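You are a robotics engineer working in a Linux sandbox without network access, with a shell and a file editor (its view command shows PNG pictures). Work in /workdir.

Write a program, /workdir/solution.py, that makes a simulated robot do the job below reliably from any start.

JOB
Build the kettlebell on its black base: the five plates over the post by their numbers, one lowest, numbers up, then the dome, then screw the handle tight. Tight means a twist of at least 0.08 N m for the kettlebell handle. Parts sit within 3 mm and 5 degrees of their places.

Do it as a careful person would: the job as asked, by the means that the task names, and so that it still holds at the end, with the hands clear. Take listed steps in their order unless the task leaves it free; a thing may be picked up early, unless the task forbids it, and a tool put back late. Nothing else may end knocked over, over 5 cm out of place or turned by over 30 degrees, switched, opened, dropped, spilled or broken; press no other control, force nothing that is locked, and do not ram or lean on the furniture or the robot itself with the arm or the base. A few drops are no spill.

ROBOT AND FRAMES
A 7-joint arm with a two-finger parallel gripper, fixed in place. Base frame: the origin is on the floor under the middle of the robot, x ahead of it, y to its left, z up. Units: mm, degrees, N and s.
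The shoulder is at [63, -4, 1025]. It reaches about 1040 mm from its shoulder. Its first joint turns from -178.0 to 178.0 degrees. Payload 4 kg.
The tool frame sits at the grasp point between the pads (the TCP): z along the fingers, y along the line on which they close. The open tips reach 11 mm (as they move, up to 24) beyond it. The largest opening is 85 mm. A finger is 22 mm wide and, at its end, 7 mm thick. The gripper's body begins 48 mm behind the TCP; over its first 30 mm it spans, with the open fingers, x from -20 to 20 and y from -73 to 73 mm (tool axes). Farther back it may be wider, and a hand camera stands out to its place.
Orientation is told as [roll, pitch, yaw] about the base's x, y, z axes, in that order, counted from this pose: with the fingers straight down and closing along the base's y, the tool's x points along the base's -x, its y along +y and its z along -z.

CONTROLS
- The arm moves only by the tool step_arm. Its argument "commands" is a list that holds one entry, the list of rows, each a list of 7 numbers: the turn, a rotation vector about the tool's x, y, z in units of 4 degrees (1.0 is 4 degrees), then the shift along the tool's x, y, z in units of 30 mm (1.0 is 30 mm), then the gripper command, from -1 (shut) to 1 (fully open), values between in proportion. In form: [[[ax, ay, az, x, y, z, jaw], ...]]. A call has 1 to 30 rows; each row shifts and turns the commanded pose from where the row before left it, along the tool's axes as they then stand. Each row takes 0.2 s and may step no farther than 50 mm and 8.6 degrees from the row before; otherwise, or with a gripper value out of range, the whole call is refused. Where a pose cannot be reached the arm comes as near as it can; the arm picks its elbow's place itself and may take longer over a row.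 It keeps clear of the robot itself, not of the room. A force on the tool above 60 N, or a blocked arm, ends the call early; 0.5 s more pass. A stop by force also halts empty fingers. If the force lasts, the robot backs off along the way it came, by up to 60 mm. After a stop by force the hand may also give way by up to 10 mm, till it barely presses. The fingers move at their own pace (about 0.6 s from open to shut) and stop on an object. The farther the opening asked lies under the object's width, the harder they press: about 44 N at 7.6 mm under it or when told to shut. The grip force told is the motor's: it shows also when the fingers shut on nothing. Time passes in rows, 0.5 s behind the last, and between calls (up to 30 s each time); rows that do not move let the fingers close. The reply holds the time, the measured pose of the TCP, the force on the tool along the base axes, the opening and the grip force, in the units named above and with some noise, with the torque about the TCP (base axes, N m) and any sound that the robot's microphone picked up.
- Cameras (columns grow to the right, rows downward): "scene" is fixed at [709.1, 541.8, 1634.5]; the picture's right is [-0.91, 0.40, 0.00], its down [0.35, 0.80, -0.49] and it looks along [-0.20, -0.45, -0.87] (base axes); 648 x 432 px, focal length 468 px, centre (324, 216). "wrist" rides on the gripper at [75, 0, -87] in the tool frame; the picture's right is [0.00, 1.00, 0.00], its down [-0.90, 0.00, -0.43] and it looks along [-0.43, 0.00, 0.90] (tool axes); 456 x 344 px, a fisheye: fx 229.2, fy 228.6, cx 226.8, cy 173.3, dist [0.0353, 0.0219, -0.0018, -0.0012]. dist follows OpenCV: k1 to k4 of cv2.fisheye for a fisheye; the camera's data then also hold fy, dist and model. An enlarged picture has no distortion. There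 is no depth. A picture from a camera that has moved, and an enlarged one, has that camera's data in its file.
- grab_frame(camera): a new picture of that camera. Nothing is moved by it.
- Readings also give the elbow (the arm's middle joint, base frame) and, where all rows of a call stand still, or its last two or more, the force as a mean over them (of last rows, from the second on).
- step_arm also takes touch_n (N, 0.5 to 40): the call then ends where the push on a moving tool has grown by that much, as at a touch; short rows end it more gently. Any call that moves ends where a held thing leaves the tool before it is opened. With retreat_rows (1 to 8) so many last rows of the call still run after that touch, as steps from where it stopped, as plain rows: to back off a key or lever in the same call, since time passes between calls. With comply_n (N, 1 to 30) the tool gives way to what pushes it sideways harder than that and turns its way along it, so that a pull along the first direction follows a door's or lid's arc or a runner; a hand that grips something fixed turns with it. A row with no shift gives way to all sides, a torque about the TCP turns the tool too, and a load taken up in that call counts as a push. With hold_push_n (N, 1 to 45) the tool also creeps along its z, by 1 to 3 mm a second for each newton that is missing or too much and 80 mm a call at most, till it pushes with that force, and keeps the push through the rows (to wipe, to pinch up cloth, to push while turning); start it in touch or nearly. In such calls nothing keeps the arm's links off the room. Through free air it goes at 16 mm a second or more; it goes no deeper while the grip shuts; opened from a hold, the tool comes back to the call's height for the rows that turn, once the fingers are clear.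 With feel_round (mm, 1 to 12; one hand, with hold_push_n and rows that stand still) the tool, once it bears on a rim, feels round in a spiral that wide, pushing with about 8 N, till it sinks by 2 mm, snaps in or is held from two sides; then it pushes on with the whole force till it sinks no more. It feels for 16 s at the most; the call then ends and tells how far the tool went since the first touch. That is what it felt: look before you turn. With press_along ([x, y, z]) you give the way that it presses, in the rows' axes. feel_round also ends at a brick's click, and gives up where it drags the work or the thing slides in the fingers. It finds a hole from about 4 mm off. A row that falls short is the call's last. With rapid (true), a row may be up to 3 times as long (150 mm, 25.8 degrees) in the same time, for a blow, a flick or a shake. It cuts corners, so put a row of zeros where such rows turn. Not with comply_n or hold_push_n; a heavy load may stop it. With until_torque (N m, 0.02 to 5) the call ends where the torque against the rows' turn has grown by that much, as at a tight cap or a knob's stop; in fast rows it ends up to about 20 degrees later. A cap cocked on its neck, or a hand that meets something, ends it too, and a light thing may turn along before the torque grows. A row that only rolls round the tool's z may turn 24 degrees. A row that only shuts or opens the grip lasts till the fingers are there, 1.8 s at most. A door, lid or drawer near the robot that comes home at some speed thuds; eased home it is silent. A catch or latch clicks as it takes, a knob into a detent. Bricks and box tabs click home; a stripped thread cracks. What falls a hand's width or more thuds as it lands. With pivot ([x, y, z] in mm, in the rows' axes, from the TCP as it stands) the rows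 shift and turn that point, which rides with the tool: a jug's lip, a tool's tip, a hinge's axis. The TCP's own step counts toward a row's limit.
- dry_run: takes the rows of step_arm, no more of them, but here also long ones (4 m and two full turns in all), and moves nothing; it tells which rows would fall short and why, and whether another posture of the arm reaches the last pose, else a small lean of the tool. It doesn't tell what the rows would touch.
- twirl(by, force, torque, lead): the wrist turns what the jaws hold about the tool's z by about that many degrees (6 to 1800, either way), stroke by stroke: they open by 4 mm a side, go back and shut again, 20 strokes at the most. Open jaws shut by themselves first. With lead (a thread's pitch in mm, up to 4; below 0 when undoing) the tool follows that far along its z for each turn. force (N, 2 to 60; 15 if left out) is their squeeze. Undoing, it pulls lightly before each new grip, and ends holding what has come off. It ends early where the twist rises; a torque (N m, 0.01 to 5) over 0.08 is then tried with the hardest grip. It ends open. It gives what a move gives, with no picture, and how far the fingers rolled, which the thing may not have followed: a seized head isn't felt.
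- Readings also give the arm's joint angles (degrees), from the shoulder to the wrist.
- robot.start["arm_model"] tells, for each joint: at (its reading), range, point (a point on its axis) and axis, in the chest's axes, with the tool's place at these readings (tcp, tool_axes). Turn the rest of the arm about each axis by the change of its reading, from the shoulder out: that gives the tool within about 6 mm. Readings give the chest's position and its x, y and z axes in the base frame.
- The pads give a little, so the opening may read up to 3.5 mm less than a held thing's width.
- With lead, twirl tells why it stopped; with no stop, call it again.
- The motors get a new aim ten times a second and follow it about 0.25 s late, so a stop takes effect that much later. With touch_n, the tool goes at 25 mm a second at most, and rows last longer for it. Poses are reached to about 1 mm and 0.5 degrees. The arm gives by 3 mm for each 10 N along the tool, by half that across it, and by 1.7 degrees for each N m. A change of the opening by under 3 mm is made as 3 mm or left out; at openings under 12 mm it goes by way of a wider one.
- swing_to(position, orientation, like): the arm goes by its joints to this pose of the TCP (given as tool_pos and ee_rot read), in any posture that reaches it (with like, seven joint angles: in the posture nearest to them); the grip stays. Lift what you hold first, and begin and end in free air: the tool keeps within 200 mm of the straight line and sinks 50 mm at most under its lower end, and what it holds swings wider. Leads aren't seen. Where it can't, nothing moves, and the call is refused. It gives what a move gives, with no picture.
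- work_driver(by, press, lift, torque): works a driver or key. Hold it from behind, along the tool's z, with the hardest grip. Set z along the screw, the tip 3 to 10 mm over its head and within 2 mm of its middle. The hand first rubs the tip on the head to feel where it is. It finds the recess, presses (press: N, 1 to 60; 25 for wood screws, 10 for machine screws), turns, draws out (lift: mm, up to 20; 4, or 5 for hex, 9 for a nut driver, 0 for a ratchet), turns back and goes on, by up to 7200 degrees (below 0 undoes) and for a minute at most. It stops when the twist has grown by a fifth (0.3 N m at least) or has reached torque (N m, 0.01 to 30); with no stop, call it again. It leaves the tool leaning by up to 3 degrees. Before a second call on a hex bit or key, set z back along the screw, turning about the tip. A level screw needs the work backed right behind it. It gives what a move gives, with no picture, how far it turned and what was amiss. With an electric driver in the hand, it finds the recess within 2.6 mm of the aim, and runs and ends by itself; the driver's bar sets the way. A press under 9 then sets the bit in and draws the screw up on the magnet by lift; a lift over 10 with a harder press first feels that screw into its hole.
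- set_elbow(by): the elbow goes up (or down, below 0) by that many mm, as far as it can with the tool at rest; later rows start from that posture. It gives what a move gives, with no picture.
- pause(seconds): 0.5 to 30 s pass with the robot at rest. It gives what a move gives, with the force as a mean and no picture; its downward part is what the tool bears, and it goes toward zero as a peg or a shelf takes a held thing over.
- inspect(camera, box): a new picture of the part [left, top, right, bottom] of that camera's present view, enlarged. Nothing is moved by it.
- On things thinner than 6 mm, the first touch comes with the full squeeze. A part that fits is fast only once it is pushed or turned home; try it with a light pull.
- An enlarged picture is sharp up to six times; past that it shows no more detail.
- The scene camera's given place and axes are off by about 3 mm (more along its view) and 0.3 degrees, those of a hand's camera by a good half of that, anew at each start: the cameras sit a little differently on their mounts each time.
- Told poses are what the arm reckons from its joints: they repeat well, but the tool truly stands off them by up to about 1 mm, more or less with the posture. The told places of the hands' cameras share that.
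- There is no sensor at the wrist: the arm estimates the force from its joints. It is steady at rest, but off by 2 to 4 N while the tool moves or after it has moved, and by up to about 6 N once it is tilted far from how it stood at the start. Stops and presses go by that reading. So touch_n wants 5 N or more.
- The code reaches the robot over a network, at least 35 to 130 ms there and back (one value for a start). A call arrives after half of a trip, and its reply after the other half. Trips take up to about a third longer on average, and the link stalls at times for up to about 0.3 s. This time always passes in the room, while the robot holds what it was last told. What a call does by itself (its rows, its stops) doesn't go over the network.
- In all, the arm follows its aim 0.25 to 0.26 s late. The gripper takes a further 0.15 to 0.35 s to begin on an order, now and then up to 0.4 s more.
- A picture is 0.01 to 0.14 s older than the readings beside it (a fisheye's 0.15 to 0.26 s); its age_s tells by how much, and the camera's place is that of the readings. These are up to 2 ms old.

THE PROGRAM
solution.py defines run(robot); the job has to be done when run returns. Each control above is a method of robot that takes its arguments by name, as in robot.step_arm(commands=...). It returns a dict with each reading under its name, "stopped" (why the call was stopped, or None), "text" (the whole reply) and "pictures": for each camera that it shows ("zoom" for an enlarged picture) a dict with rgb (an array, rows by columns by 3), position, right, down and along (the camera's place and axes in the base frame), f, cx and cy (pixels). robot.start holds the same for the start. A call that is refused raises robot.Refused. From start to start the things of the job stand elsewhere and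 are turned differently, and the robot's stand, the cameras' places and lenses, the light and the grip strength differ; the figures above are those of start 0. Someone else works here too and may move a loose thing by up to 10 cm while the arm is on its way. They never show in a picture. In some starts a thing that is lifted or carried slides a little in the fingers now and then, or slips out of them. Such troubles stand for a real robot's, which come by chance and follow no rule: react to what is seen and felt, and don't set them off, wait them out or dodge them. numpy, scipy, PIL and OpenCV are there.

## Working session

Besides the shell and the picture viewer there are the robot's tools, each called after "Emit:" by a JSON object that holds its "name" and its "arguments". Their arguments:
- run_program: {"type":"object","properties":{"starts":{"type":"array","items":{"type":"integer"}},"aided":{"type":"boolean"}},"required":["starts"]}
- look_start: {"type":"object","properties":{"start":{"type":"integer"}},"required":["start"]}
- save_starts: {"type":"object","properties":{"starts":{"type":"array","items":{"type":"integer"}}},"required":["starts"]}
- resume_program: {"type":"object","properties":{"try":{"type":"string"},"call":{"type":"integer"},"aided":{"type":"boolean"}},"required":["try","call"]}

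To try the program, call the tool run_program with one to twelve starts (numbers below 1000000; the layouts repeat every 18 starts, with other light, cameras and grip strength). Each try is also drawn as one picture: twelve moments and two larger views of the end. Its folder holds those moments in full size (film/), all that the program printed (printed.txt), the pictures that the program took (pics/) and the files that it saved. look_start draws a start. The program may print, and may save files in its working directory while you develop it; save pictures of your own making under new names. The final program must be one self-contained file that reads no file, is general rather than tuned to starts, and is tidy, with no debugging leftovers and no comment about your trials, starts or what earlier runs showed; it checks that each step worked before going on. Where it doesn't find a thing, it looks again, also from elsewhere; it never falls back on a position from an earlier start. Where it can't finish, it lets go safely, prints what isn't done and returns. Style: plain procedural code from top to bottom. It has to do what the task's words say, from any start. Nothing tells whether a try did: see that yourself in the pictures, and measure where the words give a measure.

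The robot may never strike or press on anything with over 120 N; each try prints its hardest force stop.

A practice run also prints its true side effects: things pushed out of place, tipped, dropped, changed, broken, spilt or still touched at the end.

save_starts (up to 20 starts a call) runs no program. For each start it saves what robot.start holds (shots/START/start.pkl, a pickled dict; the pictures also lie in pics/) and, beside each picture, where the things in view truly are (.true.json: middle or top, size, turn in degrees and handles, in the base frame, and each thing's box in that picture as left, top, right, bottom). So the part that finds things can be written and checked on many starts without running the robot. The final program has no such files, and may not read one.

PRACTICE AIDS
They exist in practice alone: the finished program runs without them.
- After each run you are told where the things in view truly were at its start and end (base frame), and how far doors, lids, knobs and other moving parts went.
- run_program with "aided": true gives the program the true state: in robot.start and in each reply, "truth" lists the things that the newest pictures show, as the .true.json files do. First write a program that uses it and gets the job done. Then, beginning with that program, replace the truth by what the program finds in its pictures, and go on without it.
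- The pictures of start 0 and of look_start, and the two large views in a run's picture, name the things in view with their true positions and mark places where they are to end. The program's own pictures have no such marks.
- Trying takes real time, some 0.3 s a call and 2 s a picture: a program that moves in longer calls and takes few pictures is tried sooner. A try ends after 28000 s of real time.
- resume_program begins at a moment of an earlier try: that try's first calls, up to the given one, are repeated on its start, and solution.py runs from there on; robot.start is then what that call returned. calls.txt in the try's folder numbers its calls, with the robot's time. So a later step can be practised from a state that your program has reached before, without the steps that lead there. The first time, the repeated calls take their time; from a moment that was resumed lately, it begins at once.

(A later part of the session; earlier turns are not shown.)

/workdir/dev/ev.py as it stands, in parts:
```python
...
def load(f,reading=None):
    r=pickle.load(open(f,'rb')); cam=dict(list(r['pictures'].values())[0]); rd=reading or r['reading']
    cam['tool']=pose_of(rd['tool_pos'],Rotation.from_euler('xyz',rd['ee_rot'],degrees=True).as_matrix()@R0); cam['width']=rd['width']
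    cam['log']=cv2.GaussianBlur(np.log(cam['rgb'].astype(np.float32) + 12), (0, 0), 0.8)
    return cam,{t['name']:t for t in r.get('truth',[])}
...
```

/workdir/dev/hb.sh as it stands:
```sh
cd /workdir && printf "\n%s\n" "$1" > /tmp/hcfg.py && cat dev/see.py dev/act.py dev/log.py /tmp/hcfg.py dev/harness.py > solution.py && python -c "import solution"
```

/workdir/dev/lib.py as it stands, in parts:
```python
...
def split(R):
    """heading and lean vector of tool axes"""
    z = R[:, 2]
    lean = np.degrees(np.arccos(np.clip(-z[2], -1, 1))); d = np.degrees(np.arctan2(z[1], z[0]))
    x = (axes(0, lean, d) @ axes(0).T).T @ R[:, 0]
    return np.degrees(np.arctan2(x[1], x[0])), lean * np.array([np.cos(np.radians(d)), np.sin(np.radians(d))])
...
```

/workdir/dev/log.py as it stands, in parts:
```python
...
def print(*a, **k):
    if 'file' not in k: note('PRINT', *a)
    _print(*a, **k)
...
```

Emit:
{"name": "run_program", "arguments": {"starts": [230,231,232,233,234,235,236,237,238,239,240,241]}}

```text
start 230: the program ran to its end; ended at 635 s after 366 calls; force stops 0; side effects: none; picture: runs/050_start230/film.png
truly, at the start (base frame, mm): kettlebell base middle [730.0, 87.0, 816.0], turned 121.0 degrees; red weight plate middle [546.0, -64.0, 765.0], turned -104.0 degrees; orange weight plate middle [532.0, 307.0, 765.0], turned -97.0 degrees; yellow weight plate middle [565.0, -252.0, 765.0], turned -17.0 degrees; green weight plate middle [696.0, 255.0, 765.0], turned 21.0 degrees; blue weight plate middle [542.0, 96.0, 765.0], turned -84.0 degrees; kettlebell dome middle [719.0, -59.0, 773.0], turned -10.0 degrees; kettlebell handle middle [726.0, -170.0, 776.0], turned -160.0 degrees
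truly, at the end (base frame, mm): red weight plate middle [730.0, 86.0, 787.0], turned -84.0 degrees; orange weight plate middle [730.0, 87.0, 797.0], turned -84.0 degrees; yellow weight plate middle [730.0, 86.0, 807.0], turned 96.0 degrees; green weight plate middle [730.0, 86.0, 817.0], turned -84.0 degrees; blue weight plate middle [730.0, 87.0, 827.0], turned -84.0 degrees; kettlebell dome middle [730.0, 87.0, 845.0], turned 6.0 degrees; kettlebell handle middle [730.0, 86.0, 911.0], turned -178.0 degrees
truly, parts that move: top left drawer unit drawer slides from 0 (shut) to 455 (open) mm: 0 at the start, 0 to 0 on the way, 0 at the end; dial turns from 0 (shut) to 355 (open) degrees: 0 at the start, 0 to 0 on the way, 0 at the end; second left drawer unit drawer slides from 0 (shut) to 455 (open) mm: 0 at the start, 0 to 0 on the way, 0 at the end; third left drawer unit drawer slides from 0 (shut) to 455 (open) mm: 0 at the start, 0 to 0 on the way, 0 at the end; left counter cupboard door turns from 0 (shut) to 108 (open) degrees: 0 at the start, 0 to 0 on the way, 0 at the end; spray bottle trigger turns from 0 (shut) to 20 (open) degrees: -0 at the start, -0 to -0 on the way, -0 at the end
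stack plate 5: the part slipped out of the fingers
stack plate 5: the part slipped out of the fingers
stack plate 5: the part slipped out of the fingers
The kettlebell is built.

start 231: the program ran to its end; ended at 626 s after 380 calls; force stops 0; side effects: none; picture: runs/050_start231/film.png
truly, at the start (base frame, mm): kettlebell base middle [687.0, 166.0, 816.0], turned 20.0 degrees; red weight plate middle [530.0, 66.0, 765.0], turned 99.0 degrees; orange weight plate middle [485.0, 350.0, 765.0], turned -93.0 degrees; yellow weight plate middle [503.0, -99.0, 765.0], turned -38.0 degrees; green weight plate middle [622.0, 304.0, 765.0], turned -93.0 degrees; blue weight plate middle [479.0, 226.0, 765.0], turned 3.0 degrees; kettlebell dome middle [680.0, 37.0, 773.0], turned -92.0 degrees; kettlebell handle middle [676.0, -101.0, 776.0], turned 165.0 degrees; top left drawer unit drawer middle [639.0, 200.0, 648.0], slid to 0.0 (shut 0.0, open 455.0); kitchen timer middle [892.0, 232.0, 1177.0], turned -90.0 degrees; tea towel middle [871.0, 213.0, 763.0], its own corners [[757.0, 46.0, 761.0], [761.0, 47.0, 763.0], [760.0, 54.0, 764.0], [760.0, 59.0, 766.0]], 26% lying open; tea tin middle [902.0, 72.0, 1216.0], turned -80.0 degrees
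truly, at the end (base frame, mm): kettlebell base middle [687.0, 166.0, 816.0], turned 19.0 degrees; red weight plate middle [687.0, 166.0, 787.0], turned 104.0 degrees; orange weight plate middle [687.0, 165.0, 797.0], turned -76.0 degrees; yellow weight plate middle [687.0, 165.0, 807.0], turned -75.0 degrees; green weight plate middle [688.0, 165.0, 817.0], turned -76.0 degrees; blue weight plate middle [687.0, 166.0, 827.0], turned -75.0 degrees; kettlebell dome middle [687.0, 166.0, 845.0], turned -93.0 degrees; kettlebell handle middle [687.0, 166.0, 911.0], turned -166.0 degrees
truly, parts that move: top left drawer unit drawer slides from 0 (shut) to 455 (open) mm: 0 at the start, 0 to 0 on the way, 0 at the end; second left drawer unit drawer slides from 0 (shut) to 455 (open) mm: 0 at the start, 0 to 0 on the way, 0 at the end; third left drawer unit drawer slides from 0 (shut) to 455 (open) mm: 0 at the start, 0 to 0 on the way, 0 at the end
stack plate 1: the part slipped out of the fingers
stack plate 4: the part slipped out of the fingers
put on the dome: the part slipped out of the fingers
The kettlebell is built.

start 232: the program ran to its end; ended at 823 s after 460 calls; force stops 0; side effects: none; picture: runs/050_start232/film.png
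truly, at the start (base frame, mm): kettlebell base middle [675.0, 175.0, 816.0], turned -87.0 degrees; red weight plate middle [510.0, 70.0, 765.0], turned -26.0 degrees; orange weight plate middle [485.0, 397.0, 765.0], turned -156.0 degrees; yellow weight plate middle [478.0, -142.0, 765.0], turned -143.0 degrees; green weight plate middle [670.0, 361.0, 765.0], turned -68.0 degrees; blue weight plate middle [509.0, 212.0, 765.0], turned 4.0 degrees; kettlebell dome middle [661.0, 26.0, 773.0], turned 120.0 degrees; kettlebell handle middle [646.0, -136.0, 776.0], turned -170.0 degrees; top left drawer unit drawer middle [639.0, 200.0, 648.0], slid to 0.0 (shut 0.0, open 455.0)
truly, at the end (base frame, mm): red weight plate middle [675.0, 175.0, 787.0], turned -85.0 degrees; orange weight plate middle [676.0, 174.0, 797.0], turned 104.0 degrees; yellow weight plate middle [676.0, 174.0, 807.0], turned -75.0 degrees; green weight plate middle [675.0, 174.0, 817.0], turned -76.0 degrees; blue weight plate middle [675.0, 174.0, 827.0], turned -76.0 degrees; kettlebell dome middle [675.0, 174.0, 845.0], turned 125.0 degrees; kettlebell handle middle [675.0, 174.0, 911.0], turned 156.0 degrees
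truly, parts that move: top left drawer unit drawer slides from 0 (shut) to 455 (open) mm: 0 at the start, 0 to 0 on the way, 0 at the end; second left drawer unit drawer slides from 0 (shut) to 455 (open) mm: 0 at the start, 0 to 0 on the way, 0 at the end; dial turns from 0 (shut) to 355 (open) degrees: 0 at the start, 0 to 0 on the way, 0 at the end; third left drawer unit drawer slides from 0 (shut) to 455 (open) mm: 0 at the start, 0 to 0 on the way, 0 at the end; left counter cupboard door turns from 0 (shut) to 108 (open) degrees: 0 at the start, 0 to 0 on the way, 0 at the end
stack plate 1: the part slipped out of the fingers
stack plate 2: the part slipped out of the fingers
stack plate 2: the part slipped out of the fingers
stack plate 3: the part slipped out of the fingers
The kettlebell is built.

start 233: the program ran to its end; ended at 556 s after 321 calls; force stops 0; side effects: none; picture: runs/050_start233/film.png
truly, at the start (base frame, mm): kettlebell base middle [714.0, 180.0, 816.0], turned -84.0 degrees; red weight plate middle [544.0, 78.0, 765.0], turned -123.0 degrees; orange weight plate middle [565.0, 409.0, 765.0], turned 72.0 degrees; yellow weight plate middle [529.0, -140.0, 765.0], turned -93.0 degrees; green weight plate middle [729.0, 348.0, 765.0], turned -99.0 degrees; blue weight plate middle [552.0, 252.0, 765.0], turned -77.0 degrees; kettlebell dome middle [718.0, 46.0, 773.0], turned -113.0 degrees; kettlebell handle middle [689.0, -129.0, 776.0], turned 117.0 degrees
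truly, at the end (base frame, mm): red weight plate middle [714.0, 180.0, 787.0], turned -75.0 degrees; orange weight plate middle [714.0, 179.0, 797.0], turned 104.0 degrees; yellow weight plate middle [715.0, 180.0, 807.0], turned -75.0 degrees; green weight plate middle [714.0, 179.0, 817.0], turned -76.0 degrees; blue weight plate middle [714.0, 179.0, 827.0], turned -76.0 degrees; kettlebell dome middle [714.0, 179.0, 845.0], turned -102.0 degrees; kettlebell handle middle [714.0, 180.0, 911.0], turned -171.0 degrees
truly, parts that move: top left drawer unit drawer slides from 0 (shut) to 455 (open) mm: 0 at the start, 0 to 0 on the way, 0 at the end; second left drawer unit drawer slides from 0 (shut) to 455 (open) mm: 0 at the start, 0 to 0 on the way, 0 at the end; third left drawer unit drawer slides from 0 (shut) to 455 (open) mm: 0 at the start, 0 to 0 on the way, 0 at the end; left counter cupboard door turns from 0 (shut) to 108 (open) degrees: 0 at the start, 0 to 0 on the way, 0 at the end; spray bottle trigger turns from 0 (shut) to 20 (open) degrees: -0 at the start, -0 to -0 on the way, -0 at the end
The kettlebell is built.

start 234: the program ran to its end; ended at 557 s after 316 calls; force stops 0; side effects: none; picture: runs/050_start234/film.png
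truly, at the start (base frame, mm): kettlebell base middle [674.0, 41.0, 816.0], turned 17.0 degrees; red weight plate middle [540.0, -15.0, 765.0], turned -79.0 degrees; orange weight plate middle [535.0, 317.0, 765.0], turned -15.0 degrees; yellow weight plate middle [550.0, -184.0, 765.0], turned -102.0 degrees; green weight plate middle [681.0, 318.0, 765.0], turned 94.0 degrees; blue weight plate middle [625.0, 182.0, 765.0], turned 1.0 degrees; kettlebell dome middle [687.0, -85.0, 773.0], turned -179.0 degrees; kettlebell handle middle [759.0, -201.0, 776.0], turned 159.0 degrees
truly, at the end (base frame, mm): kettlebell base middle [674.0, 41.0, 816.0], turned 16.0 degrees; red weight plate middle [675.0, 41.0, 787.0], turned -87.0 degrees; orange weight plate middle [674.0, 41.0, 797.0], turned -87.0 degrees; yellow weight plate middle [675.0, 41.0, 807.0], turned -87.0 degrees; green weight plate middle [674.0, 40.0, 817.0], turned 93.0 degrees; blue weight plate middle [674.0, 41.0, 827.0], turned -87.0 degrees; kettlebell dome middle [674.0, 41.0, 845.0], turned -177.0 degrees; kettlebell handle middle [674.0, 41.0, 911.0], turned 173.0 degrees
truly, parts that move: top left drawer unit drawer slides from 0 (shut) to 455 (open) mm: 0 at the start, 0 to 0 on the way, 0 at the end; second left drawer unit drawer slides from 0 (shut) to 455 (open) mm: 0 at the start, 0 to 0 on the way, 0 at the end; third left drawer unit drawer slides from 0 (shut) to 455 (open) mm: 0 at the start, 0 to 0 on the way, 0 at the end
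The kettlebell is built.

start 235: the program ran to its end; ended at 568 s after 324 calls; force stops 0; side effects: none; picture: runs/050_start235/film.png
truly, at the start (base frame, mm): kettlebell base middle [638.0, 78.0, 816.0], turned 77.0 degrees; red weight plate middle [452.0, -105.0, 765.0], turned -121.0 degrees; orange weight plate middle [396.0, 262.0, 765.0], turned -102.0 degrees; yellow weight plate middle [458.0, -270.0, 765.0], turned -104.0 degrees; green weight plate middle [602.0, 242.0, 765.0], turned 66.0 degrees; blue weight plate middle [439.0, 91.0, 765.0], turned -59.0 degrees; kettlebell dome middle [605.0, -140.0, 773.0], turned -73.0 degrees; kettlebell handle middle [615.0, -227.0, 776.0], turned -170.0 degrees
truly, at the end (base frame, mm): red weight plate middle [638.0, 77.0, 787.0], turned -84.0 degrees; orange weight plate middle [638.0, 77.0, 797.0], turned -83.0 degrees; yellow weight plate middle [637.0, 77.0, 807.0], turned -83.0 degrees; green weight plate middle [638.0, 77.0, 817.0], turned 97.0 degrees; blue weight plate middle [638.0, 77.0, 827.0], turned -83.0 degrees; kettlebell dome middle [637.0, 77.0, 845.0], turned -53.0 degrees; kettlebell handle middle [638.0, 77.0, 911.0], turned 180.0 degrees
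truly, parts that move: top left drawer unit drawer slides from 0 (shut) to 455 (open) mm: 0 at the start, 0 to 0 on the way, 0 at the end; second left drawer unit drawer slides from 0 (shut) to 455 (open) mm: 0 at the start, 0 to 0 on the way, 0 at the end; third left drawer unit drawer slides from 0 (shut) to 455 (open) mm: 0 at the start, 0 to 0 on the way, 0 at the end
The kettlebell is built.

start 236: the program ran to its end; ended at 573 s after 321 calls; force stops 0; side effects: none; picture: runs/050_start236/film.png
truly, at the start (base frame, mm): kettlebell base middle [697.0, 101.0, 816.0], turned 12.0 degrees; red weight plate middle [553.0, 33.0, 765.0], turned -101.0 degrees; orange weight plate middle [551.0, 325.0, 765.0], turned 87.0 degrees; yellow weight plate middle [527.0, -158.0, 765.0], turned 33.0 degrees; green weight plate middle [704.0, 288.0, 765.0], turned -136.0 degrees; blue weight plate middle [547.0, 186.0, 765.0], turned 112.0 degrees; kettlebell dome middle [731.0, -25.0, 773.0], turned -84.0 degrees; kettlebell handle middle [713.0, -178.0, 776.0], turned 88.0 degrees; used paper cup middle [770.0, -430.0, 799.0], turned -70.0 degrees; sponge middle [840.0, -260.0, 776.0]
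truly, at the end (base frame, mm): red weight plate middle [697.0, 102.0, 787.0], turned -82.0 degrees; orange weight plate middle [696.0, 101.0, 797.0], turned 98.0 degrees; yellow weight plate middle [697.0, 102.0, 807.0], turned 98.0 degrees; green weight plate middle [698.0, 101.0, 817.0], turned -82.0 degrees; blue weight plate middle [697.0, 101.0, 827.0], turned 98.0 degrees; kettlebell dome middle [696.0, 102.0, 845.0], turned -73.0 degrees; kettlebell handle middle [697.0, 101.0, 911.0], turned -177.0 degrees
truly, parts that move: top left drawer unit drawer slides from 0 (shut) to 455 (open) mm: 0 at the start, 0 to 0 on the way, 0 at the end; second left drawer unit drawer slides from 0 (shut) to 455 (open) mm: 0 at the start, 0 to 0 on the way, 0 at the end; dial turns from 0 (shut) to 355 (open) degrees: 0 at the start, 0 to 0 on the way, 0 at the end; third left drawer unit drawer slides from 0 (shut) to 455 (open) mm: 0 at the start, 0 to 0 on the way, 0 at the end
The kettlebell is built.

start 237: the program ran to its end; ended at 662 s after 396 calls; force stops 0; side effects: none; picture: runs/050_start237/film.png
truly, at the start (base frame, mm): kettlebell base middle [668.0, 101.0, 816.0], turned -64.0 degrees; red weight plate middle [518.0, -20.0, 765.0], turned 98.0 degrees; orange weight plate middle [498.0, 305.0, 765.0], turned -142.0 degrees; yellow weight plate middle [498.0, -235.0, 765.0], turned -75.0 degrees; green weight plate middle [664.0, 260.0, 765.0], turned -118.0 degrees; blue weight plate middle [460.0, 117.0, 765.0], turned 81.0 degrees; kettlebell dome middle [695.0, -50.0, 773.0], turned -74.0 degrees; kettlebell handle middle [659.0, -238.0, 776.0], turned 160.0 degrees; top left drawer unit drawer middle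 [639.0, 100.0, 648.0], slid to 0.0 (shut 0.0, open 455.0)
truly, at the end (base frame, mm): kettlebell base middle [667.0, 101.0, 816.0], turned -65.0 degrees; red weight plate middle [667.0, 101.0, 787.0], turned 97.0 degrees; orange weight plate middle [667.0, 100.0, 797.0], turned 98.0 degrees; yellow weight plate middle [667.0, 101.0, 807.0], turned -82.0 degrees; green weight plate middle [667.0, 101.0, 817.0], turned -82.0 degrees; blue weight plate middle [666.0, 102.0, 827.0], turned 98.0 degrees; kettlebell dome middle [667.0, 102.0, 845.0], turned -63.0 degrees; kettlebell handle middle [667.0, 101.0, 911.0], turned 105.0 degrees
truly, parts that move: top left drawer unit drawer slides from 0 (shut) to 455 (open) mm: 0 at the start, 0 to 0 on the way, 0 at the end; second left drawer unit drawer slides from 0 (shut) to 455 (open) mm: 0 at the start, 0 to 0 on the way, 0 at the end; third left drawer unit drawer slides from 0 (shut) to 455 (open) mm: 0 at the start, 0 to 0 on the way, 0 at the end; spray bottle trigger turns from 0 (shut) to 20 (open) degrees: -0 at the start, -0 to -0 on the way, -0 at the end
stack plate 1: the part slipped out of the fingers
stack plate 2: the part slipped out of the fingers
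stack plate 2: 2 is not under the fingers
stack plate 2: the part slipped out of the fingers
put on the dome: the part slipped out of the fingers
The kettlebell is built.

start 238: the program ran to its end; ended at 549 s after 321 calls; force stops 0; side effects: none; picture: runs/050_start238/film.png
truly, at the start (base frame, mm): kettlebell base middle [736.0, 74.0, 816.0], turned 162.0 degrees; red weight plate middle [535.0, 18.0, 765.0], turned 0.0 degrees; orange weight plate middle [565.0, 286.0, 765.0], turned -90.0 degrees; yellow weight plate middle [577.0, -246.0, 765.0], turned -138.0 degrees; green weight plate middle [716.0, 271.0, 765.0], turned 115.0 degrees; blue weight plate middle [552.0, 157.0, 765.0], turned -177.0 degrees; kettlebell dome middle [666.0, -89.0, 773.0], turned -86.0 degrees; kettlebell handle middle [788.0, -190.0, 776.0], turned -19.0 degrees
truly, at the end (base frame, mm): kettlebell base middle [736.0, 74.0, 816.0], turned 161.0 degrees; red weight plate middle [735.0, 74.0, 787.0], turned -84.0 degrees; orange weight plate middle [736.0, 74.0, 797.0], turned -85.0 degrees; yellow weight plate middle [736.0, 73.0, 807.0], turned -85.0 degrees; green weight plate middle [736.0, 74.0, 817.0], turned 95.0 degrees; blue weight plate middle [736.0, 74.0, 827.0], turned 95.0 degrees; kettlebell dome middle [735.0, 74.0, 845.0], turned -67.0 degrees; kettlebell handle middle [736.0, 74.0, 911.0], turned 4.0 degrees
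truly, parts that move: top left drawer unit drawer slides from 0 (shut) to 455 (open) mm: 0 at the start, 0 to 0 on the way, 0 at the end; second left drawer unit drawer slides from 0 (shut) to 455 (open) mm: 0 at the start, 0 to 0 on the way, 0 at the end; dial turns from 0 (shut) to 355 (open) degrees: 0 at the start, 0 to 0 on the way, 0 at the end; third left drawer unit drawer slides from 0 (shut) to 455 (open) mm: 0 at the start, 0 to 0 on the way, 0 at the end; left counter cupboard door turns from 0 (shut) to 108 (open) degrees: 0 at the start, 0 to 0 on the way, 0 at the end
The kettlebell is built.

start 239: the program ran to its end; ended at 643 s after 367 calls; force stops 0; side effects: none; picture: runs/050_start239/film.png
truly, at the start (base frame, mm): kettlebell base middle [637.0, 139.0, 816.0], turned -91.0 degrees; red weight plate middle [481.0, 63.0, 765.0], turned 0.0 degrees; orange weight plate middle [536.0, 381.0, 765.0], turned -103.0 degrees; yellow weight plate middle [518.0, -148.0, 765.0], turned -105.0 degrees; green weight plate middle [688.0, 266.0, 765.0], turned 10.0 degrees; blue weight plate middle [502.0, 227.0, 765.0], turned 54.0 degrees; kettlebell dome middle [610.0, -2.0, 773.0], turned -90.0 degrees; kettlebell handle middle [674.0, -146.0, 776.0], turned 93.0 degrees
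truly, at the end (base frame, mm): kettlebell base middle [637.0, 139.0, 816.0], turned -92.0 degrees; red weight plate middle [638.0, 139.0, 787.0], turned -78.0 degrees; orange weight plate middle [638.0, 139.0, 797.0], turned -78.0 degrees; yellow weight plate middle [638.0, 139.0, 807.0], turned -77.0 degrees; green weight plate middle [638.0, 139.0, 817.0], turned -77.0 degrees; blue weight plate middle [638.0, 139.0, 827.0], turned 103.0 degrees; kettlebell dome middle [637.0, 139.0, 845.0], turned -77.0 degrees; kettlebell handle middle [637.0, 139.0, 911.0], turned -171.0 degrees
truly, parts that move: top left drawer unit drawer slides from 0 (shut) to 455 (open) mm: 0 at the start, 0 to 0 on the way, 0 at the end; dial turns from 0 (shut) to 355 (open) degrees: 0 at the start, 0 to 0 on the way, 0 at the end; second left drawer unit drawer slides from 0 (shut) to 455 (open) mm: 0 at the start, 0 to 0 on the way, 0 at the end; third left drawer unit drawer slides from 0 (shut) to 455 (open) mm: 0 at the start, 0 to 0 on the way, 0 at the end; left counter cupboard door turns from 0 (shut) to 108 (open) degrees: 0 at the start, 0 to 0 on the way, 0 at the end
stack plate 4: the part slipped out of the fingers
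stack plate 5: the part slipped out of the fingers
The kettlebell is built.

start 240: the program ran to its end; ended at 573 s after 338 calls; force stops 0; side effects: none; picture: runs/050_start240/film.png
truly, at the start (base frame, mm): kettlebell base middle [579.0, 184.0, 816.0], turned 77.0 degrees; red weight plate middle [472.0, 31.0, 765.0], turned -68.0 degrees; orange weight plate middle [459.0, 367.0, 765.0], turned -115.0 degrees; yellow weight plate middle [446.0, -188.0, 765.0], turned -97.0 degrees; green weight plate middle [620.0, 337.0, 765.0], turned 165.0 degrees; blue weight plate middle [434.0, 215.0, 765.0], turned 163.0 degrees; kettlebell dome middle [641.0, 0.0, 773.0], turned -95.0 degrees; kettlebell handle middle [600.0, -177.0, 776.0], turned -171.0 degrees
truly, at the end (base frame, mm): kettlebell base middle [578.0, 184.0, 816.0], turned 76.0 degrees; red weight plate middle [578.0, 184.0, 787.0], turned -72.0 degrees; orange weight plate middle [579.0, 184.0, 797.0], turned -71.0 degrees; yellow weight plate middle [578.0, 185.0, 807.0], turned -71.0 degrees; green weight plate middle [578.0, 184.0, 817.0], turned 105.0 degrees; blue weight plate middle [578.0, 185.0, 827.0], turned 109.0 degrees; kettlebell dome middle [577.0, 184.0, 845.0], turned -76.0 degrees; kettlebell handle middle [578.0, 184.0, 911.0], turned -168.0 degrees
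truly, parts that move: top left drawer unit drawer slides from 0 (shut) to 455 (open) mm: 0 at the start, 0 to 0 on the way, 0 at the end; second left drawer unit drawer slides from 0 (shut) to 455 (open) mm: 0 at the start, 0 to 0 on the way, 0 at the end; third left drawer unit drawer slides from 0 (shut) to 455 (open) mm: 0 at the start, 0 to 0 on the way, 0 at the end; left counter cupboard door turns from 0 (shut) to 108 (open) degrees: 0 at the start, 0 to 0 on the way, 0 at the end; spray bottle trigger turns from 0 (shut) to 20 (open) degrees: -0 at the start, -0 to -0 on the way, -0 at the end
stack plate 4: the part slipped out of the fingers
The kettlebell is built.

start 241: the program ran to its end; ended at 609 s after 363 calls; force stops 0; side effects: none; picture: runs/050_start241/film.png
truly, at the start (base frame, mm): kettlebell base middle [712.0, 103.0, 816.0], turned 96.0 degrees; red weight plate middle [527.0, -17.0, 765.0], turned 138.0 degrees; orange weight plate middle [545.0, 311.0, 765.0], turned -101.0 degrees; yellow weight plate middle [525.0, -203.0, 765.0], turned -147.0 degrees; green weight plate middle [725.0, 255.0, 765.0], turned 110.0 degrees; blue weight plate middle [543.0, 158.0, 765.0], turned 55.0 degrees; kettlebell dome middle [680.0, -64.0, 773.0], turned -97.0 degrees; kettlebell handle middle [689.0, -176.0, 776.0], turned -12.0 degrees
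truly, at the end (base frame, mm): red weight plate middle [712.0, 103.0, 787.0], turned 96.0 degrees; orange weight plate middle [713.0, 103.0, 797.0], turned -82.0 degrees; yellow weight plate middle [712.0, 103.0, 807.0], turned -82.0 degrees; green weight plate middle [712.0, 103.0, 817.0], turned 98.0 degrees; blue weight plate middle [712.0, 103.0, 827.0], turned 98.0 degrees; kettlebell dome middle [713.0, 103.0, 845.0], turned -82.0 degrees; kettlebell handle middle [712.0, 103.0, 911.0], turned 4.0 degrees
truly, parts that move: top left drawer unit drawer slides from 0 (shut) to 455 (open) mm: 0 at the start, 0 to 0 on the way, 0 at the end; second left drawer unit drawer slides from 0 (shut) to 455 (open) mm: 0 at the start, 0 to 0 on the way, 0 at the end; dial turns from 0 (shut) to 355 (open) degrees: 0 at the start, 0 to 0 on the way, 0 at the end; third left drawer unit drawer slides from 0 (shut) to 455 (open) mm: 0 at the start, 0 to 0 on the way, 0 at the end
stack plate 3: the part slipped out of the fingers
stack plate 4: the part slipped out of the fingers
The kettlebell is built.
```

```bash
cd /workdir; ls runs/050_start232/pics | head -8; ls runs/050_start232/pics | wc -l; f=$(ls runs/050_start232/pics/*.json | sed -n 20p); cat $f | cut -c1-700; grep -c inspect runs/050_start232/calls.txt
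```

```text
000_scene.json
000_scene.png
000_wrist.json
000_wrist.png
006_zoom.json
006_zoom.png
007_zoom.json
007_zoom.png
178
{"position": [480.9, 404.7, 1032.4], "right": [0.9299, 0.3679, 0.0057], "down": [0.3662, -0.9239, -0.111], "along": [-0.0356, 0.1053, -0.9938], "f": 636.4, "cx": 232.1, "cy": 134.6, "age_s": 0.179}
87
```

View /workdir/runs/050_start232/film.png

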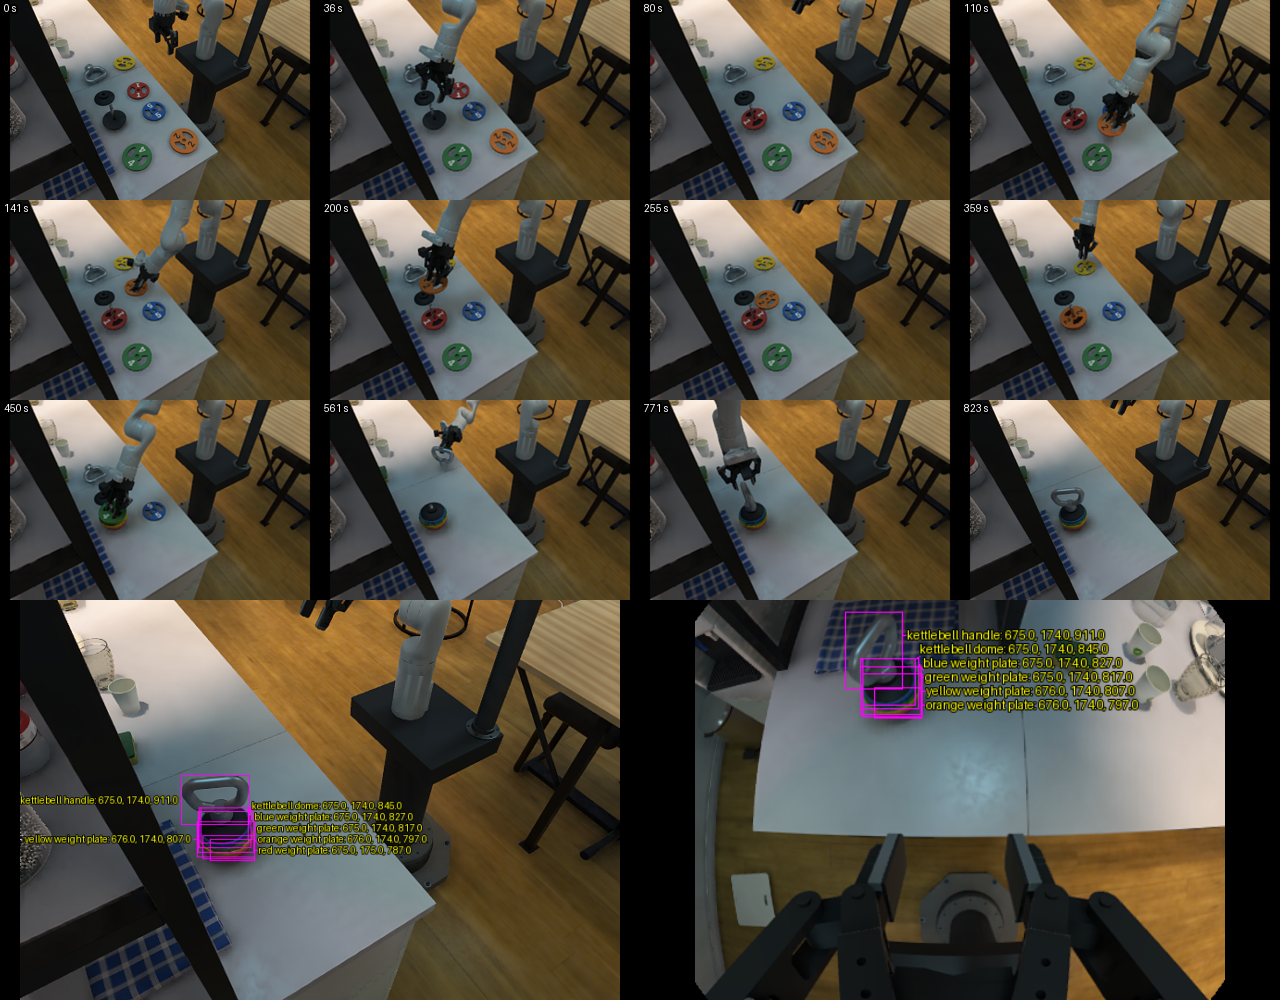

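```bash
cd /workdir; cat > /tmp/chk.py <<'E'
import json,glob,numpy as np,cv2,sys
post={2:(697,101),3:(667,101),4:(736,74),5:(637,139),6:(579,184),7:(711,102),8:(633,142),9:(624,80),10:(681,183),11:(616,135),12:(599,200),13:(686,75),14:(730,87),15:(687,166),16:(675,175),17:(714,180),0:(674,41),1:(638,78)}
rows=[]
for d in sorted(glob.glob('runs/049_start*')+glob.glob('runs/050_start*')):
    s=int(d.split('start')[1]); p=np.array(post[s%18],float); tiles=[]
    for f in sorted(glob.glob(d+'/pics/*_zoom.json')):
        c=json.load(open(f)); pos=np.array(c['position'])
        if np.linalg.norm(pos[:2]-p)<22 and 1046<pos[2]<1062:
            im=cv2.imread(f[:-5]+'.png')
            g=np.linspace(-62,62,90); gx,gy=np.meshgrid(g,g)
            P=np.dstack([p[0]-gy,p[1]-gx,np.full(gx.shape,812.)])-pos
            z=P@c['along']; u=c['f']*(P@c['right'])/z+c['cx']; v=c['f']*(P@c['down'])/z+c['cy']
            t=cv2.remap(im,u.astype('f4'),v.astype('f4'),cv2.INTER_LINEAR)
            tiles.append(np.clip(t*(200/np.percentile(t,95)),0,255).astype('u1'))
    print(s,len(tiles),end='; ')
    tiles=(tiles+[np.zeros((90,90,3),'u1')]*10)[:9]
    r=np.hstack(tiles); cv2.putText(r,str(s),(1,12),0,0.45,(0,0,255),1); rows.append(r)
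cv2.imwrite('/tmp/chk.png',np.hstack([np.vstack(rows[:12]),np.vstack(rows[12:])]))
E
python /tmp/chk.py; python - <<'E'
import json,glob,numpy as np
for f in sorted(glob.glob('/workdir/runs/050_start233/pics/*_zoom.json')):
    c=json.load(open(f)); p=np.array(c['position'])
    if np.linalg.norm(p[:2]-[714,180])<40: print(f[-13:],p)
E
```

```text
218 0; 219 0; 220 0; 221 0; 222 0; 223 0; 224 0; 225 0; 226 0; 227 0; 228 0; 229 0; 230 0; 231 0; 232 0; 233 0; 234 0; 235 0; 236 0; 237 0; 238 0; 239 0; 240 0; 241 0; 018_zoom.json [ 714.9  176.6 1043.7]
037_zoom.json [ 723.4  182.5 1028. ]
045_zoom.json [ 719.8  179.2 1043.2]
071_zoom.json [ 725.1  181.9 1026.8]
078_zoom.json [ 720.6  179.2 1042.8]
097_zoom.json [ 722.8  180.4 1027.2]
104_zoom.json [ 719.6  178.6 1043.3]
126_zoom.json [ 724.1  179.9 1028.1]
136_zoom.json [ 719.6  177.8 1043.5]
157_zoom.json [ 724.6  180.6 1027.2]
167_zoom.json [ 720.3  178.8 1043.4]
190_zoom.json [ 727.   180.5 1039.7]
200_zoom.json [ 719.7  179.3 1043.1]
248_zoom.json [ 721.3  179.5 1043.7]
```

```bash
cd /workdir; sed -i 's/1046<pos\[2\]<1062/1041.5<pos[2]<1046/' /tmp/chk.py; python /tmp/chk.py
```

```text
218 8; 219 8; 220 7; 221 8; 222 9; 223 7; 224 8; 225 8; 226 8; 227 8; 228 8; 229 7; 230 8; 231 8; 232 8; 233 8; 234 8; 235 8; 236 8; 237 8; 238 8; 239 8; 240 8; 241 8; 
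```

View /tmp/chk.png

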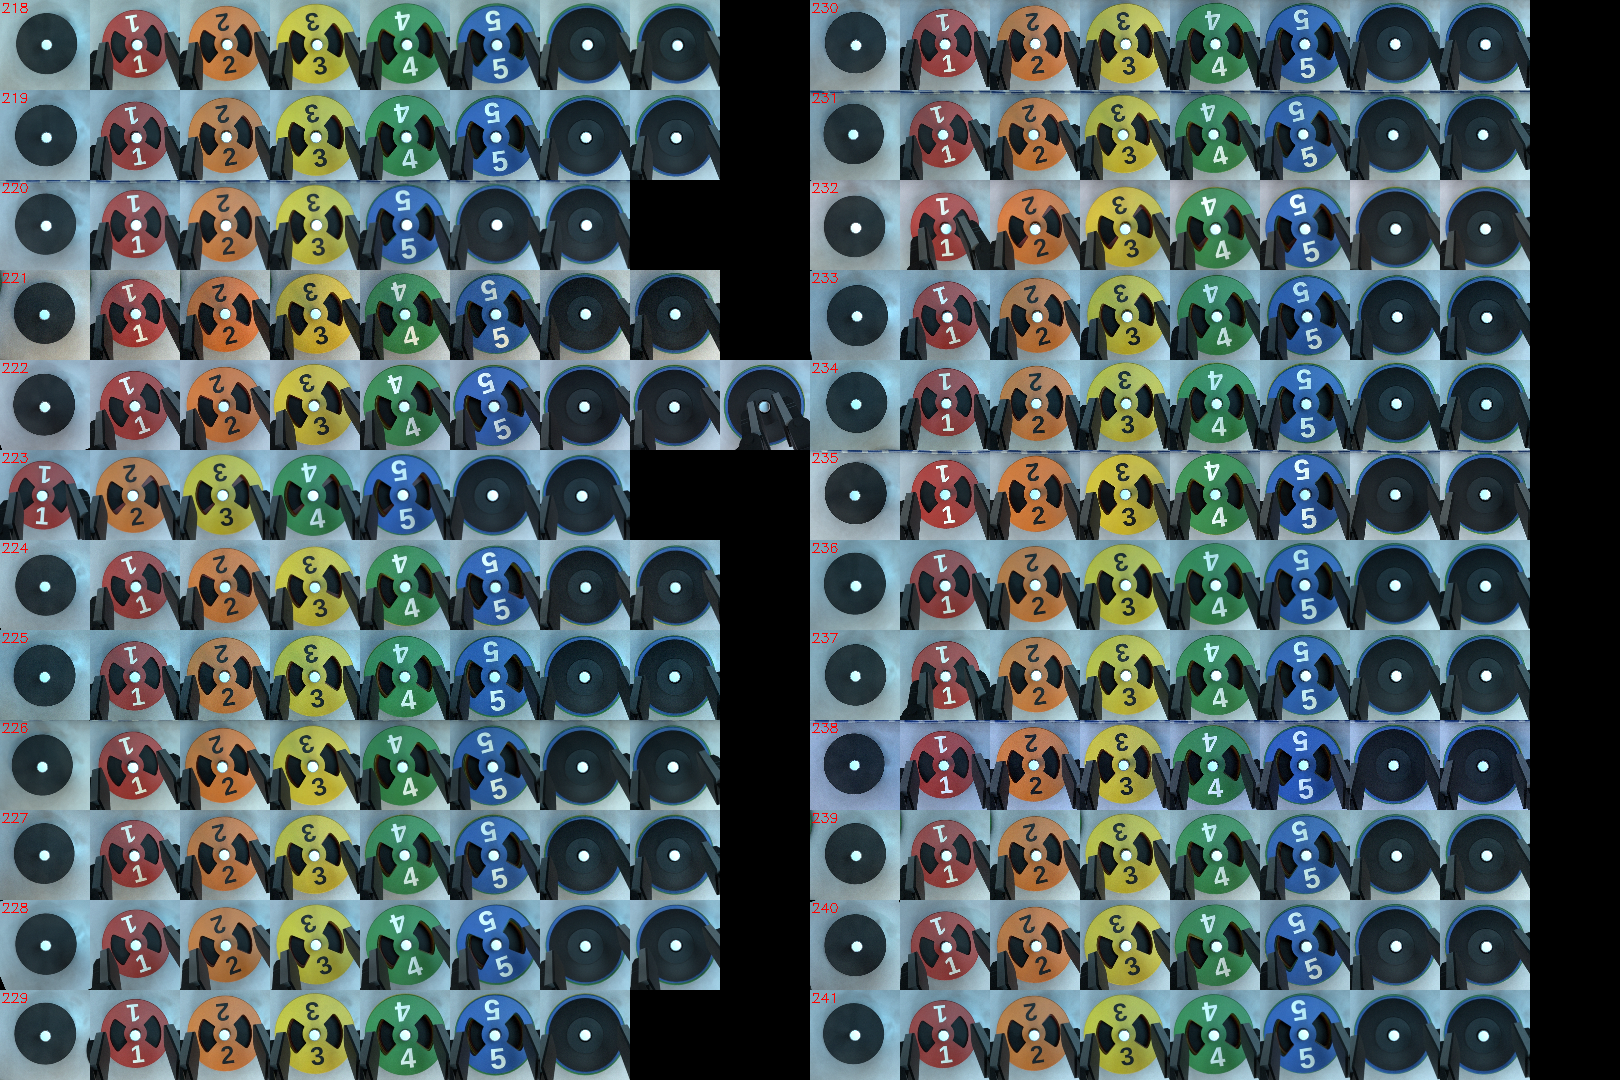

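```bash
cd /workdir; python - <<'E'
import json,glob,numpy as np,cv2
t=[]
for f in sorted(glob.glob('runs/049_start220/pics/*_zoom.json')):
    c=json.load(open(f)); p=np.array(c['position'])
    if np.linalg.norm(p[:2]-[736,74])<40 and p[2]>1034:
        print(f[-13:],p); im=cv2.resize(cv2.imread(f[:-5]+'.png'),(200,170)); t.append(np.clip(im*1.5,0,255).astype('u1'))
cv2.imwrite('/tmp/c220.png',np.hstack(t[:8]))
E
cmp solution.py runs/050_start241/solution.py && cmp solution.py runs/049_start218/solution.py && echo same; cp solution.py dev/final_v2.py; grep -l slipped runs/049_*/printed.txt runs/050_*/printed.txt | wc -l; cat runs/049_*/printed.txt runs/050_*/printed.txt | sed 's/^[^:]*: //' | sort | uniq -c; grep -n "#" solution.py | cut -c1-130
```

```text
023_zoom.json [ 740.4   73.5 1042.8]
055_zoom.json [ 738.1   73.1 1042.9]
083_zoom.json [ 738.    74.2 1043.6]
114_zoom.json [ 737.6   74.4 1042.9]
154_zoom.json [ 737.7   75.6 1040.9]
203_zoom.json [ 737.4   73.6 1043.7]
222_zoom.json [ 747.1   73.5 1040.8]
232_zoom.json [ 738.    75.5 1044.5]
276_zoom.json [ 740.    73.8 1045.1]
same
12
      2 2 is not under the fingers
     24 The kettlebell is built.
     28 the part slipped out of the fingers
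18:# The parts
37:# The hand, in the tool's axes from the grip point, and the arm's reach from the shoulder to the wrist
46:# The counter: the areas that are searched, the places to look from and the heights that clear the work
53:# The way of working; at LOOKING_LEAN the camera looks straight down through the hole of a held part
65:# ---------------------------------------------------------------- geometry
114:# ---------------------------------------------------------------- outlines of the parts
189:# ---------------------------------------------------------------- pictures
465:# ---------------------------------------------------------------- moving the hand
466:# A hand pose has the tool's axes, and its origin at GRIP_POINT between the fingertips. Its heading is the
467:# direction in which the camera stands out; its lean is a level vector, as long as the angle of the fingers.
633:# ---------------------------------------------------------------- looking
776:# ---------------------------------------------------------------- picking up
1096:# ---------------------------------------------------------------- plates and dome
1226:# ---------------------------------------------------------------- the handle
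1395:# ---------------------------------------------------------------- the job
```

View /tmp/c220.png

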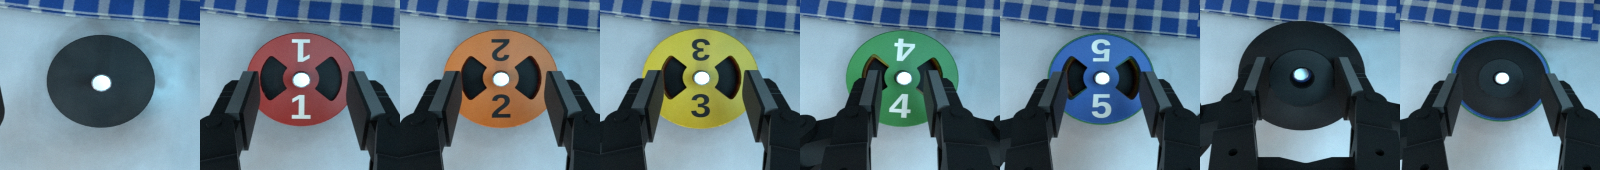

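```bash
cd /workdir; grep -n "^DROP" runs/048_start166/solution.py; sh dev/hb.sh "$(grep '^DROP' runs/048_start166/solution.py)"; grep -n "^DROP" solution.py
```

```text
1560:DROP={2:'far',4:'far','dome':'far'}; STOP='start'
1563:DROP={2:'far',4:'far','dome':'far'}; STOP='start'
```

Emit:
{"name": "run_program", "arguments": {"starts": [166,171,174], "aided": true}}

```text
start 166: the program ran to its end; ended at 424 s after 259 calls; force stops 0; side effects: none; picture: runs/051_start166/film.png
truly, at the start (base frame, mm): kettlebell base middle [736.0, 74.0, 816.0], turned 162.0 degrees; red weight plate middle [535.0, 18.0, 765.0], turned 0.0 degrees; orange weight plate middle [565.0, 286.0, 765.0], turned -90.0 degrees; yellow weight plate middle [577.0, -246.0, 765.0], turned -138.0 degrees; green weight plate middle [716.0, 271.0, 765.0], turned 115.0 degrees; blue weight plate middle [552.0, 157.0, 765.0], turned -177.0 degrees; kettlebell dome middle [666.0, -89.0, 773.0], turned -86.0 degrees; kettlebell handle middle [788.0, -190.0, 776.0], turned -19.0 degrees
truly, at the end (base frame, mm): kettlebell base middle [736.0, 74.0, 816.0], turned 162.0 degrees; red weight plate middle [735.0, 74.0, 787.0], turned -83.0 degrees; orange weight plate middle [736.0, 73.0, 797.0], turned -84.0 degrees; yellow weight plate middle [735.0, 74.0, 807.0], turned -82.0 degrees; green weight plate middle [735.0, 73.0, 817.0], turned 96.0 degrees; blue weight plate middle [736.0, 74.0, 827.0], turned 96.0 degrees; kettlebell dome middle [929.0, -74.0, 774.0], turned 158.0 degrees; kettlebell handle middle [788.0, -190.0, 776.0], turned -19.0 degrees
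truly, parts that move: top left drawer unit drawer slides from 0 (shut) to 455 (open) mm: 0 at the start, 0 to 0 on the way, 0 at the end; second left drawer unit drawer slides from 0 (shut) to 455 (open) mm: 0 at the start, 0 to 0 on the way, 0 at the end; third left drawer unit drawer slides from 0 (shut) to 455 (open) mm: 0 at the start, 0 to 0 on the way, 0 at the end; spray bottle trigger turns from 0 (shut) to 20 (open) degrees: -0 at the start, -0 to -0 on the way, -0 at the end
stack plate 2: 2 is not under the fingers
stack plate 2: dropped
stack plate 4: dropped
put on the dome: dropped
put on the dome: the dome lies upside down where there is no room to turn it over
put on the dome: the dome lies upside down where there is no room to turn it over
put on the dome: the dome lies upside down where there is no room to turn it over
put on the dome: the dome lies upside down where there is no room to turn it over
put on the dome: the dome lies upside down where there is no room to turn it over
put on the dome: the dome lies upside down where there is no room to turn it over
Not done: put on the dome, start the handle on its thread, screw the handle tight, move the hand clear

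start 171: the program ran to its end; ended at 689 s after 465 calls; force stops 0; side effects: none; picture: runs/051_start171/film.png
truly, at the start (base frame, mm): kettlebell base middle [624.0, 80.0, 816.0], turned -79.0 degrees; red weight plate middle [553.0, -65.0, 765.0], turned -26.0 degrees; orange weight plate middle [528.0, 308.0, 765.0], turned 18.0 degrees; yellow weight plate middle [481.0, -251.0, 765.0], turned -173.0 degrees; green weight plate middle [692.0, 226.0, 765.0], turned -174.0 degrees; blue weight plate middle [490.0, 85.0, 765.0], turned -84.0 degrees; kettlebell dome middle [746.0, -119.0, 773.0], turned -4.0 degrees; kettlebell handle middle [641.0, -252.0, 776.0], turned -49.0 degrees
truly, at the end (base frame, mm): kettlebell base middle [624.0, 80.0, 816.0], turned -79.0 degrees; red weight plate middle [623.0, 80.0, 787.0], turned -83.0 degrees; orange weight plate middle [623.0, 80.0, 797.0], turned -83.0 degrees; yellow weight plate middle [623.0, 80.0, 807.0], turned -86.0 degrees; green weight plate middle [623.0, 80.0, 817.0], turned 87.0 degrees; blue weight plate middle [623.0, 81.0, 827.0], turned -93.0 degrees; kettlebell dome middle [723.0, 78.0, 773.0], turned -148.0 degrees; kettlebell handle middle [641.0, -252.0, 776.0], turned -49.0 degrees; kitchen timer middle [892.0, 133.0, 1177.0], turned -90.0 degrees; dial middle [892.0, 133.0, 1208.0], turned to 0.0 degrees (shut 0.0, open 355.0); tea towel middle [871.0, 113.0, 763.0], its own corners [[756.0, -53.0, 761.0], [761.0, -51.0, 763.0], [760.0, -45.0, 764.0], [760.0, -40.0, 766.0]], 26% lying open; glass storage jar middle [933.0, 262.0, 1242.0], turned 3.0 degrees
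truly, parts that move: top left drawer unit drawer slides from 0 (shut) to 455 (open) mm: 0 at the start, 0 to 0 on the way, 0 at the end; second left drawer unit drawer slides from 0 (shut) to 455 (open) mm: 0 at the start, 0 to 0 on the way, 0 at the end; dial turns from 0 (shut) to 355 (open) degrees: 0 at the start, 0 to 0 on the way, 0 at the end; third left drawer unit drawer slides from 0 (shut) to 455 (open) mm: 0 at the start, 0 to 0 on the way, 0 at the end; left counter cupboard door turns from 0 (shut) to 108 (open) degrees: 0 at the start, 0 to 0 on the way, 0 at the end; spray bottle trigger turns from 0 (shut) to 20 (open) degrees: -0 at the start, -0 to -0 on the way, -0 at the end
stack plate 2: dropped
stack plate 4: dropped
put on the dome: dropped
put on the dome: stopped in row 30: the held thing left the tool; the commanded pose is now the measured one
put on the dome: cannot find ['dome']
put on the dome: cannot find ['dome']
put on the dome: cannot find ['dome']
put on the dome: cannot find ['dome']
put on the dome: cannot find ['dome']
Not done: put on the dome, start the handle on its thread, screw the handle tight, move the hand clear

start 174: the program ran to its end; ended at 370 s after 231 calls; force stops 0; side effects: none; picture: runs/051_start174/film.png
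truly, at the start (base frame, mm): kettlebell base middle [598.0, 200.0, 816.0], turned -88.0 degrees; red weight plate middle [484.0, 73.0, 765.0], turned -86.0 degrees; orange weight plate middle [445.0, 354.0, 765.0], turned 103.0 degrees; yellow weight plate middle [450.0, -100.0, 765.0], turned 173.0 degrees; green weight plate middle [610.0, 344.0, 765.0], turned 76.0 degrees; blue weight plate middle [460.0, 211.0, 765.0], turned 173.0 degrees; kettlebell dome middle [625.0, 54.0, 773.0], turned 174.0 degrees; kettlebell handle middle [601.0, -93.0, 776.0], turned 108.0 degrees; sponge middle [740.0, -210.0, 776.0]; used paper cup middle [670.0, -380.0, 799.0], turned -70.0 degrees; tea tin middle [852.0, 72.0, 1216.0], turned -80.0 degrees; used paper cup middle [800.0, -400.0, 799.0], turned -120.0 degrees
truly, at the end (base frame, mm): kettlebell base middle [598.0, 200.0, 816.0], turned -88.0 degrees; red weight plate middle [598.0, 200.0, 787.0], turned -71.0 degrees; orange weight plate middle [598.0, 200.0, 797.0], turned 111.0 degrees; yellow weight plate middle [597.0, 199.0, 807.0], turned -70.0 degrees; green weight plate middle [598.0, 199.0, 817.0], turned 111.0 degrees; blue weight plate middle [598.0, 200.0, 827.0], turned 110.0 degrees; kettlebell dome middle [776.0, 173.0, 776.0], turned 31.0 degrees; kettlebell handle middle [601.0, -93.0, 776.0], turned 108.0 degrees
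truly, parts that move: top left drawer unit drawer slides from 0 (shut) to 455 (open) mm: 0 at the start, 0 to 0 on the way, 0 at the end; second left drawer unit drawer slides from 0 (shut) to 455 (open) mm: 0 at the start, 0 to 0 on the way, 0 at the end; third left drawer unit drawer slides from 0 (shut) to 455 (open) mm: 0 at the start, 0 to 0 on the way, 0 at the end
stack plate 2: dropped
stack plate 4: dropped
put on the dome: dropped
put on the dome: the dome lies upside down where there is no room to turn it over
put on the dome: the dome lies upside down where there is no room to turn it over
put on the dome: the dome lies upside down where there is no room to turn it over
put on the dome: the dome lies upside down where there is no room to turn it over
put on the dome: the dome lies upside down where there is no room to turn it over
put on the dome: the dome lies upside down where there is no room to turn it over
Not done: put on the dome, start the handle on its thread, screw the handle tight, move the hand clear
```

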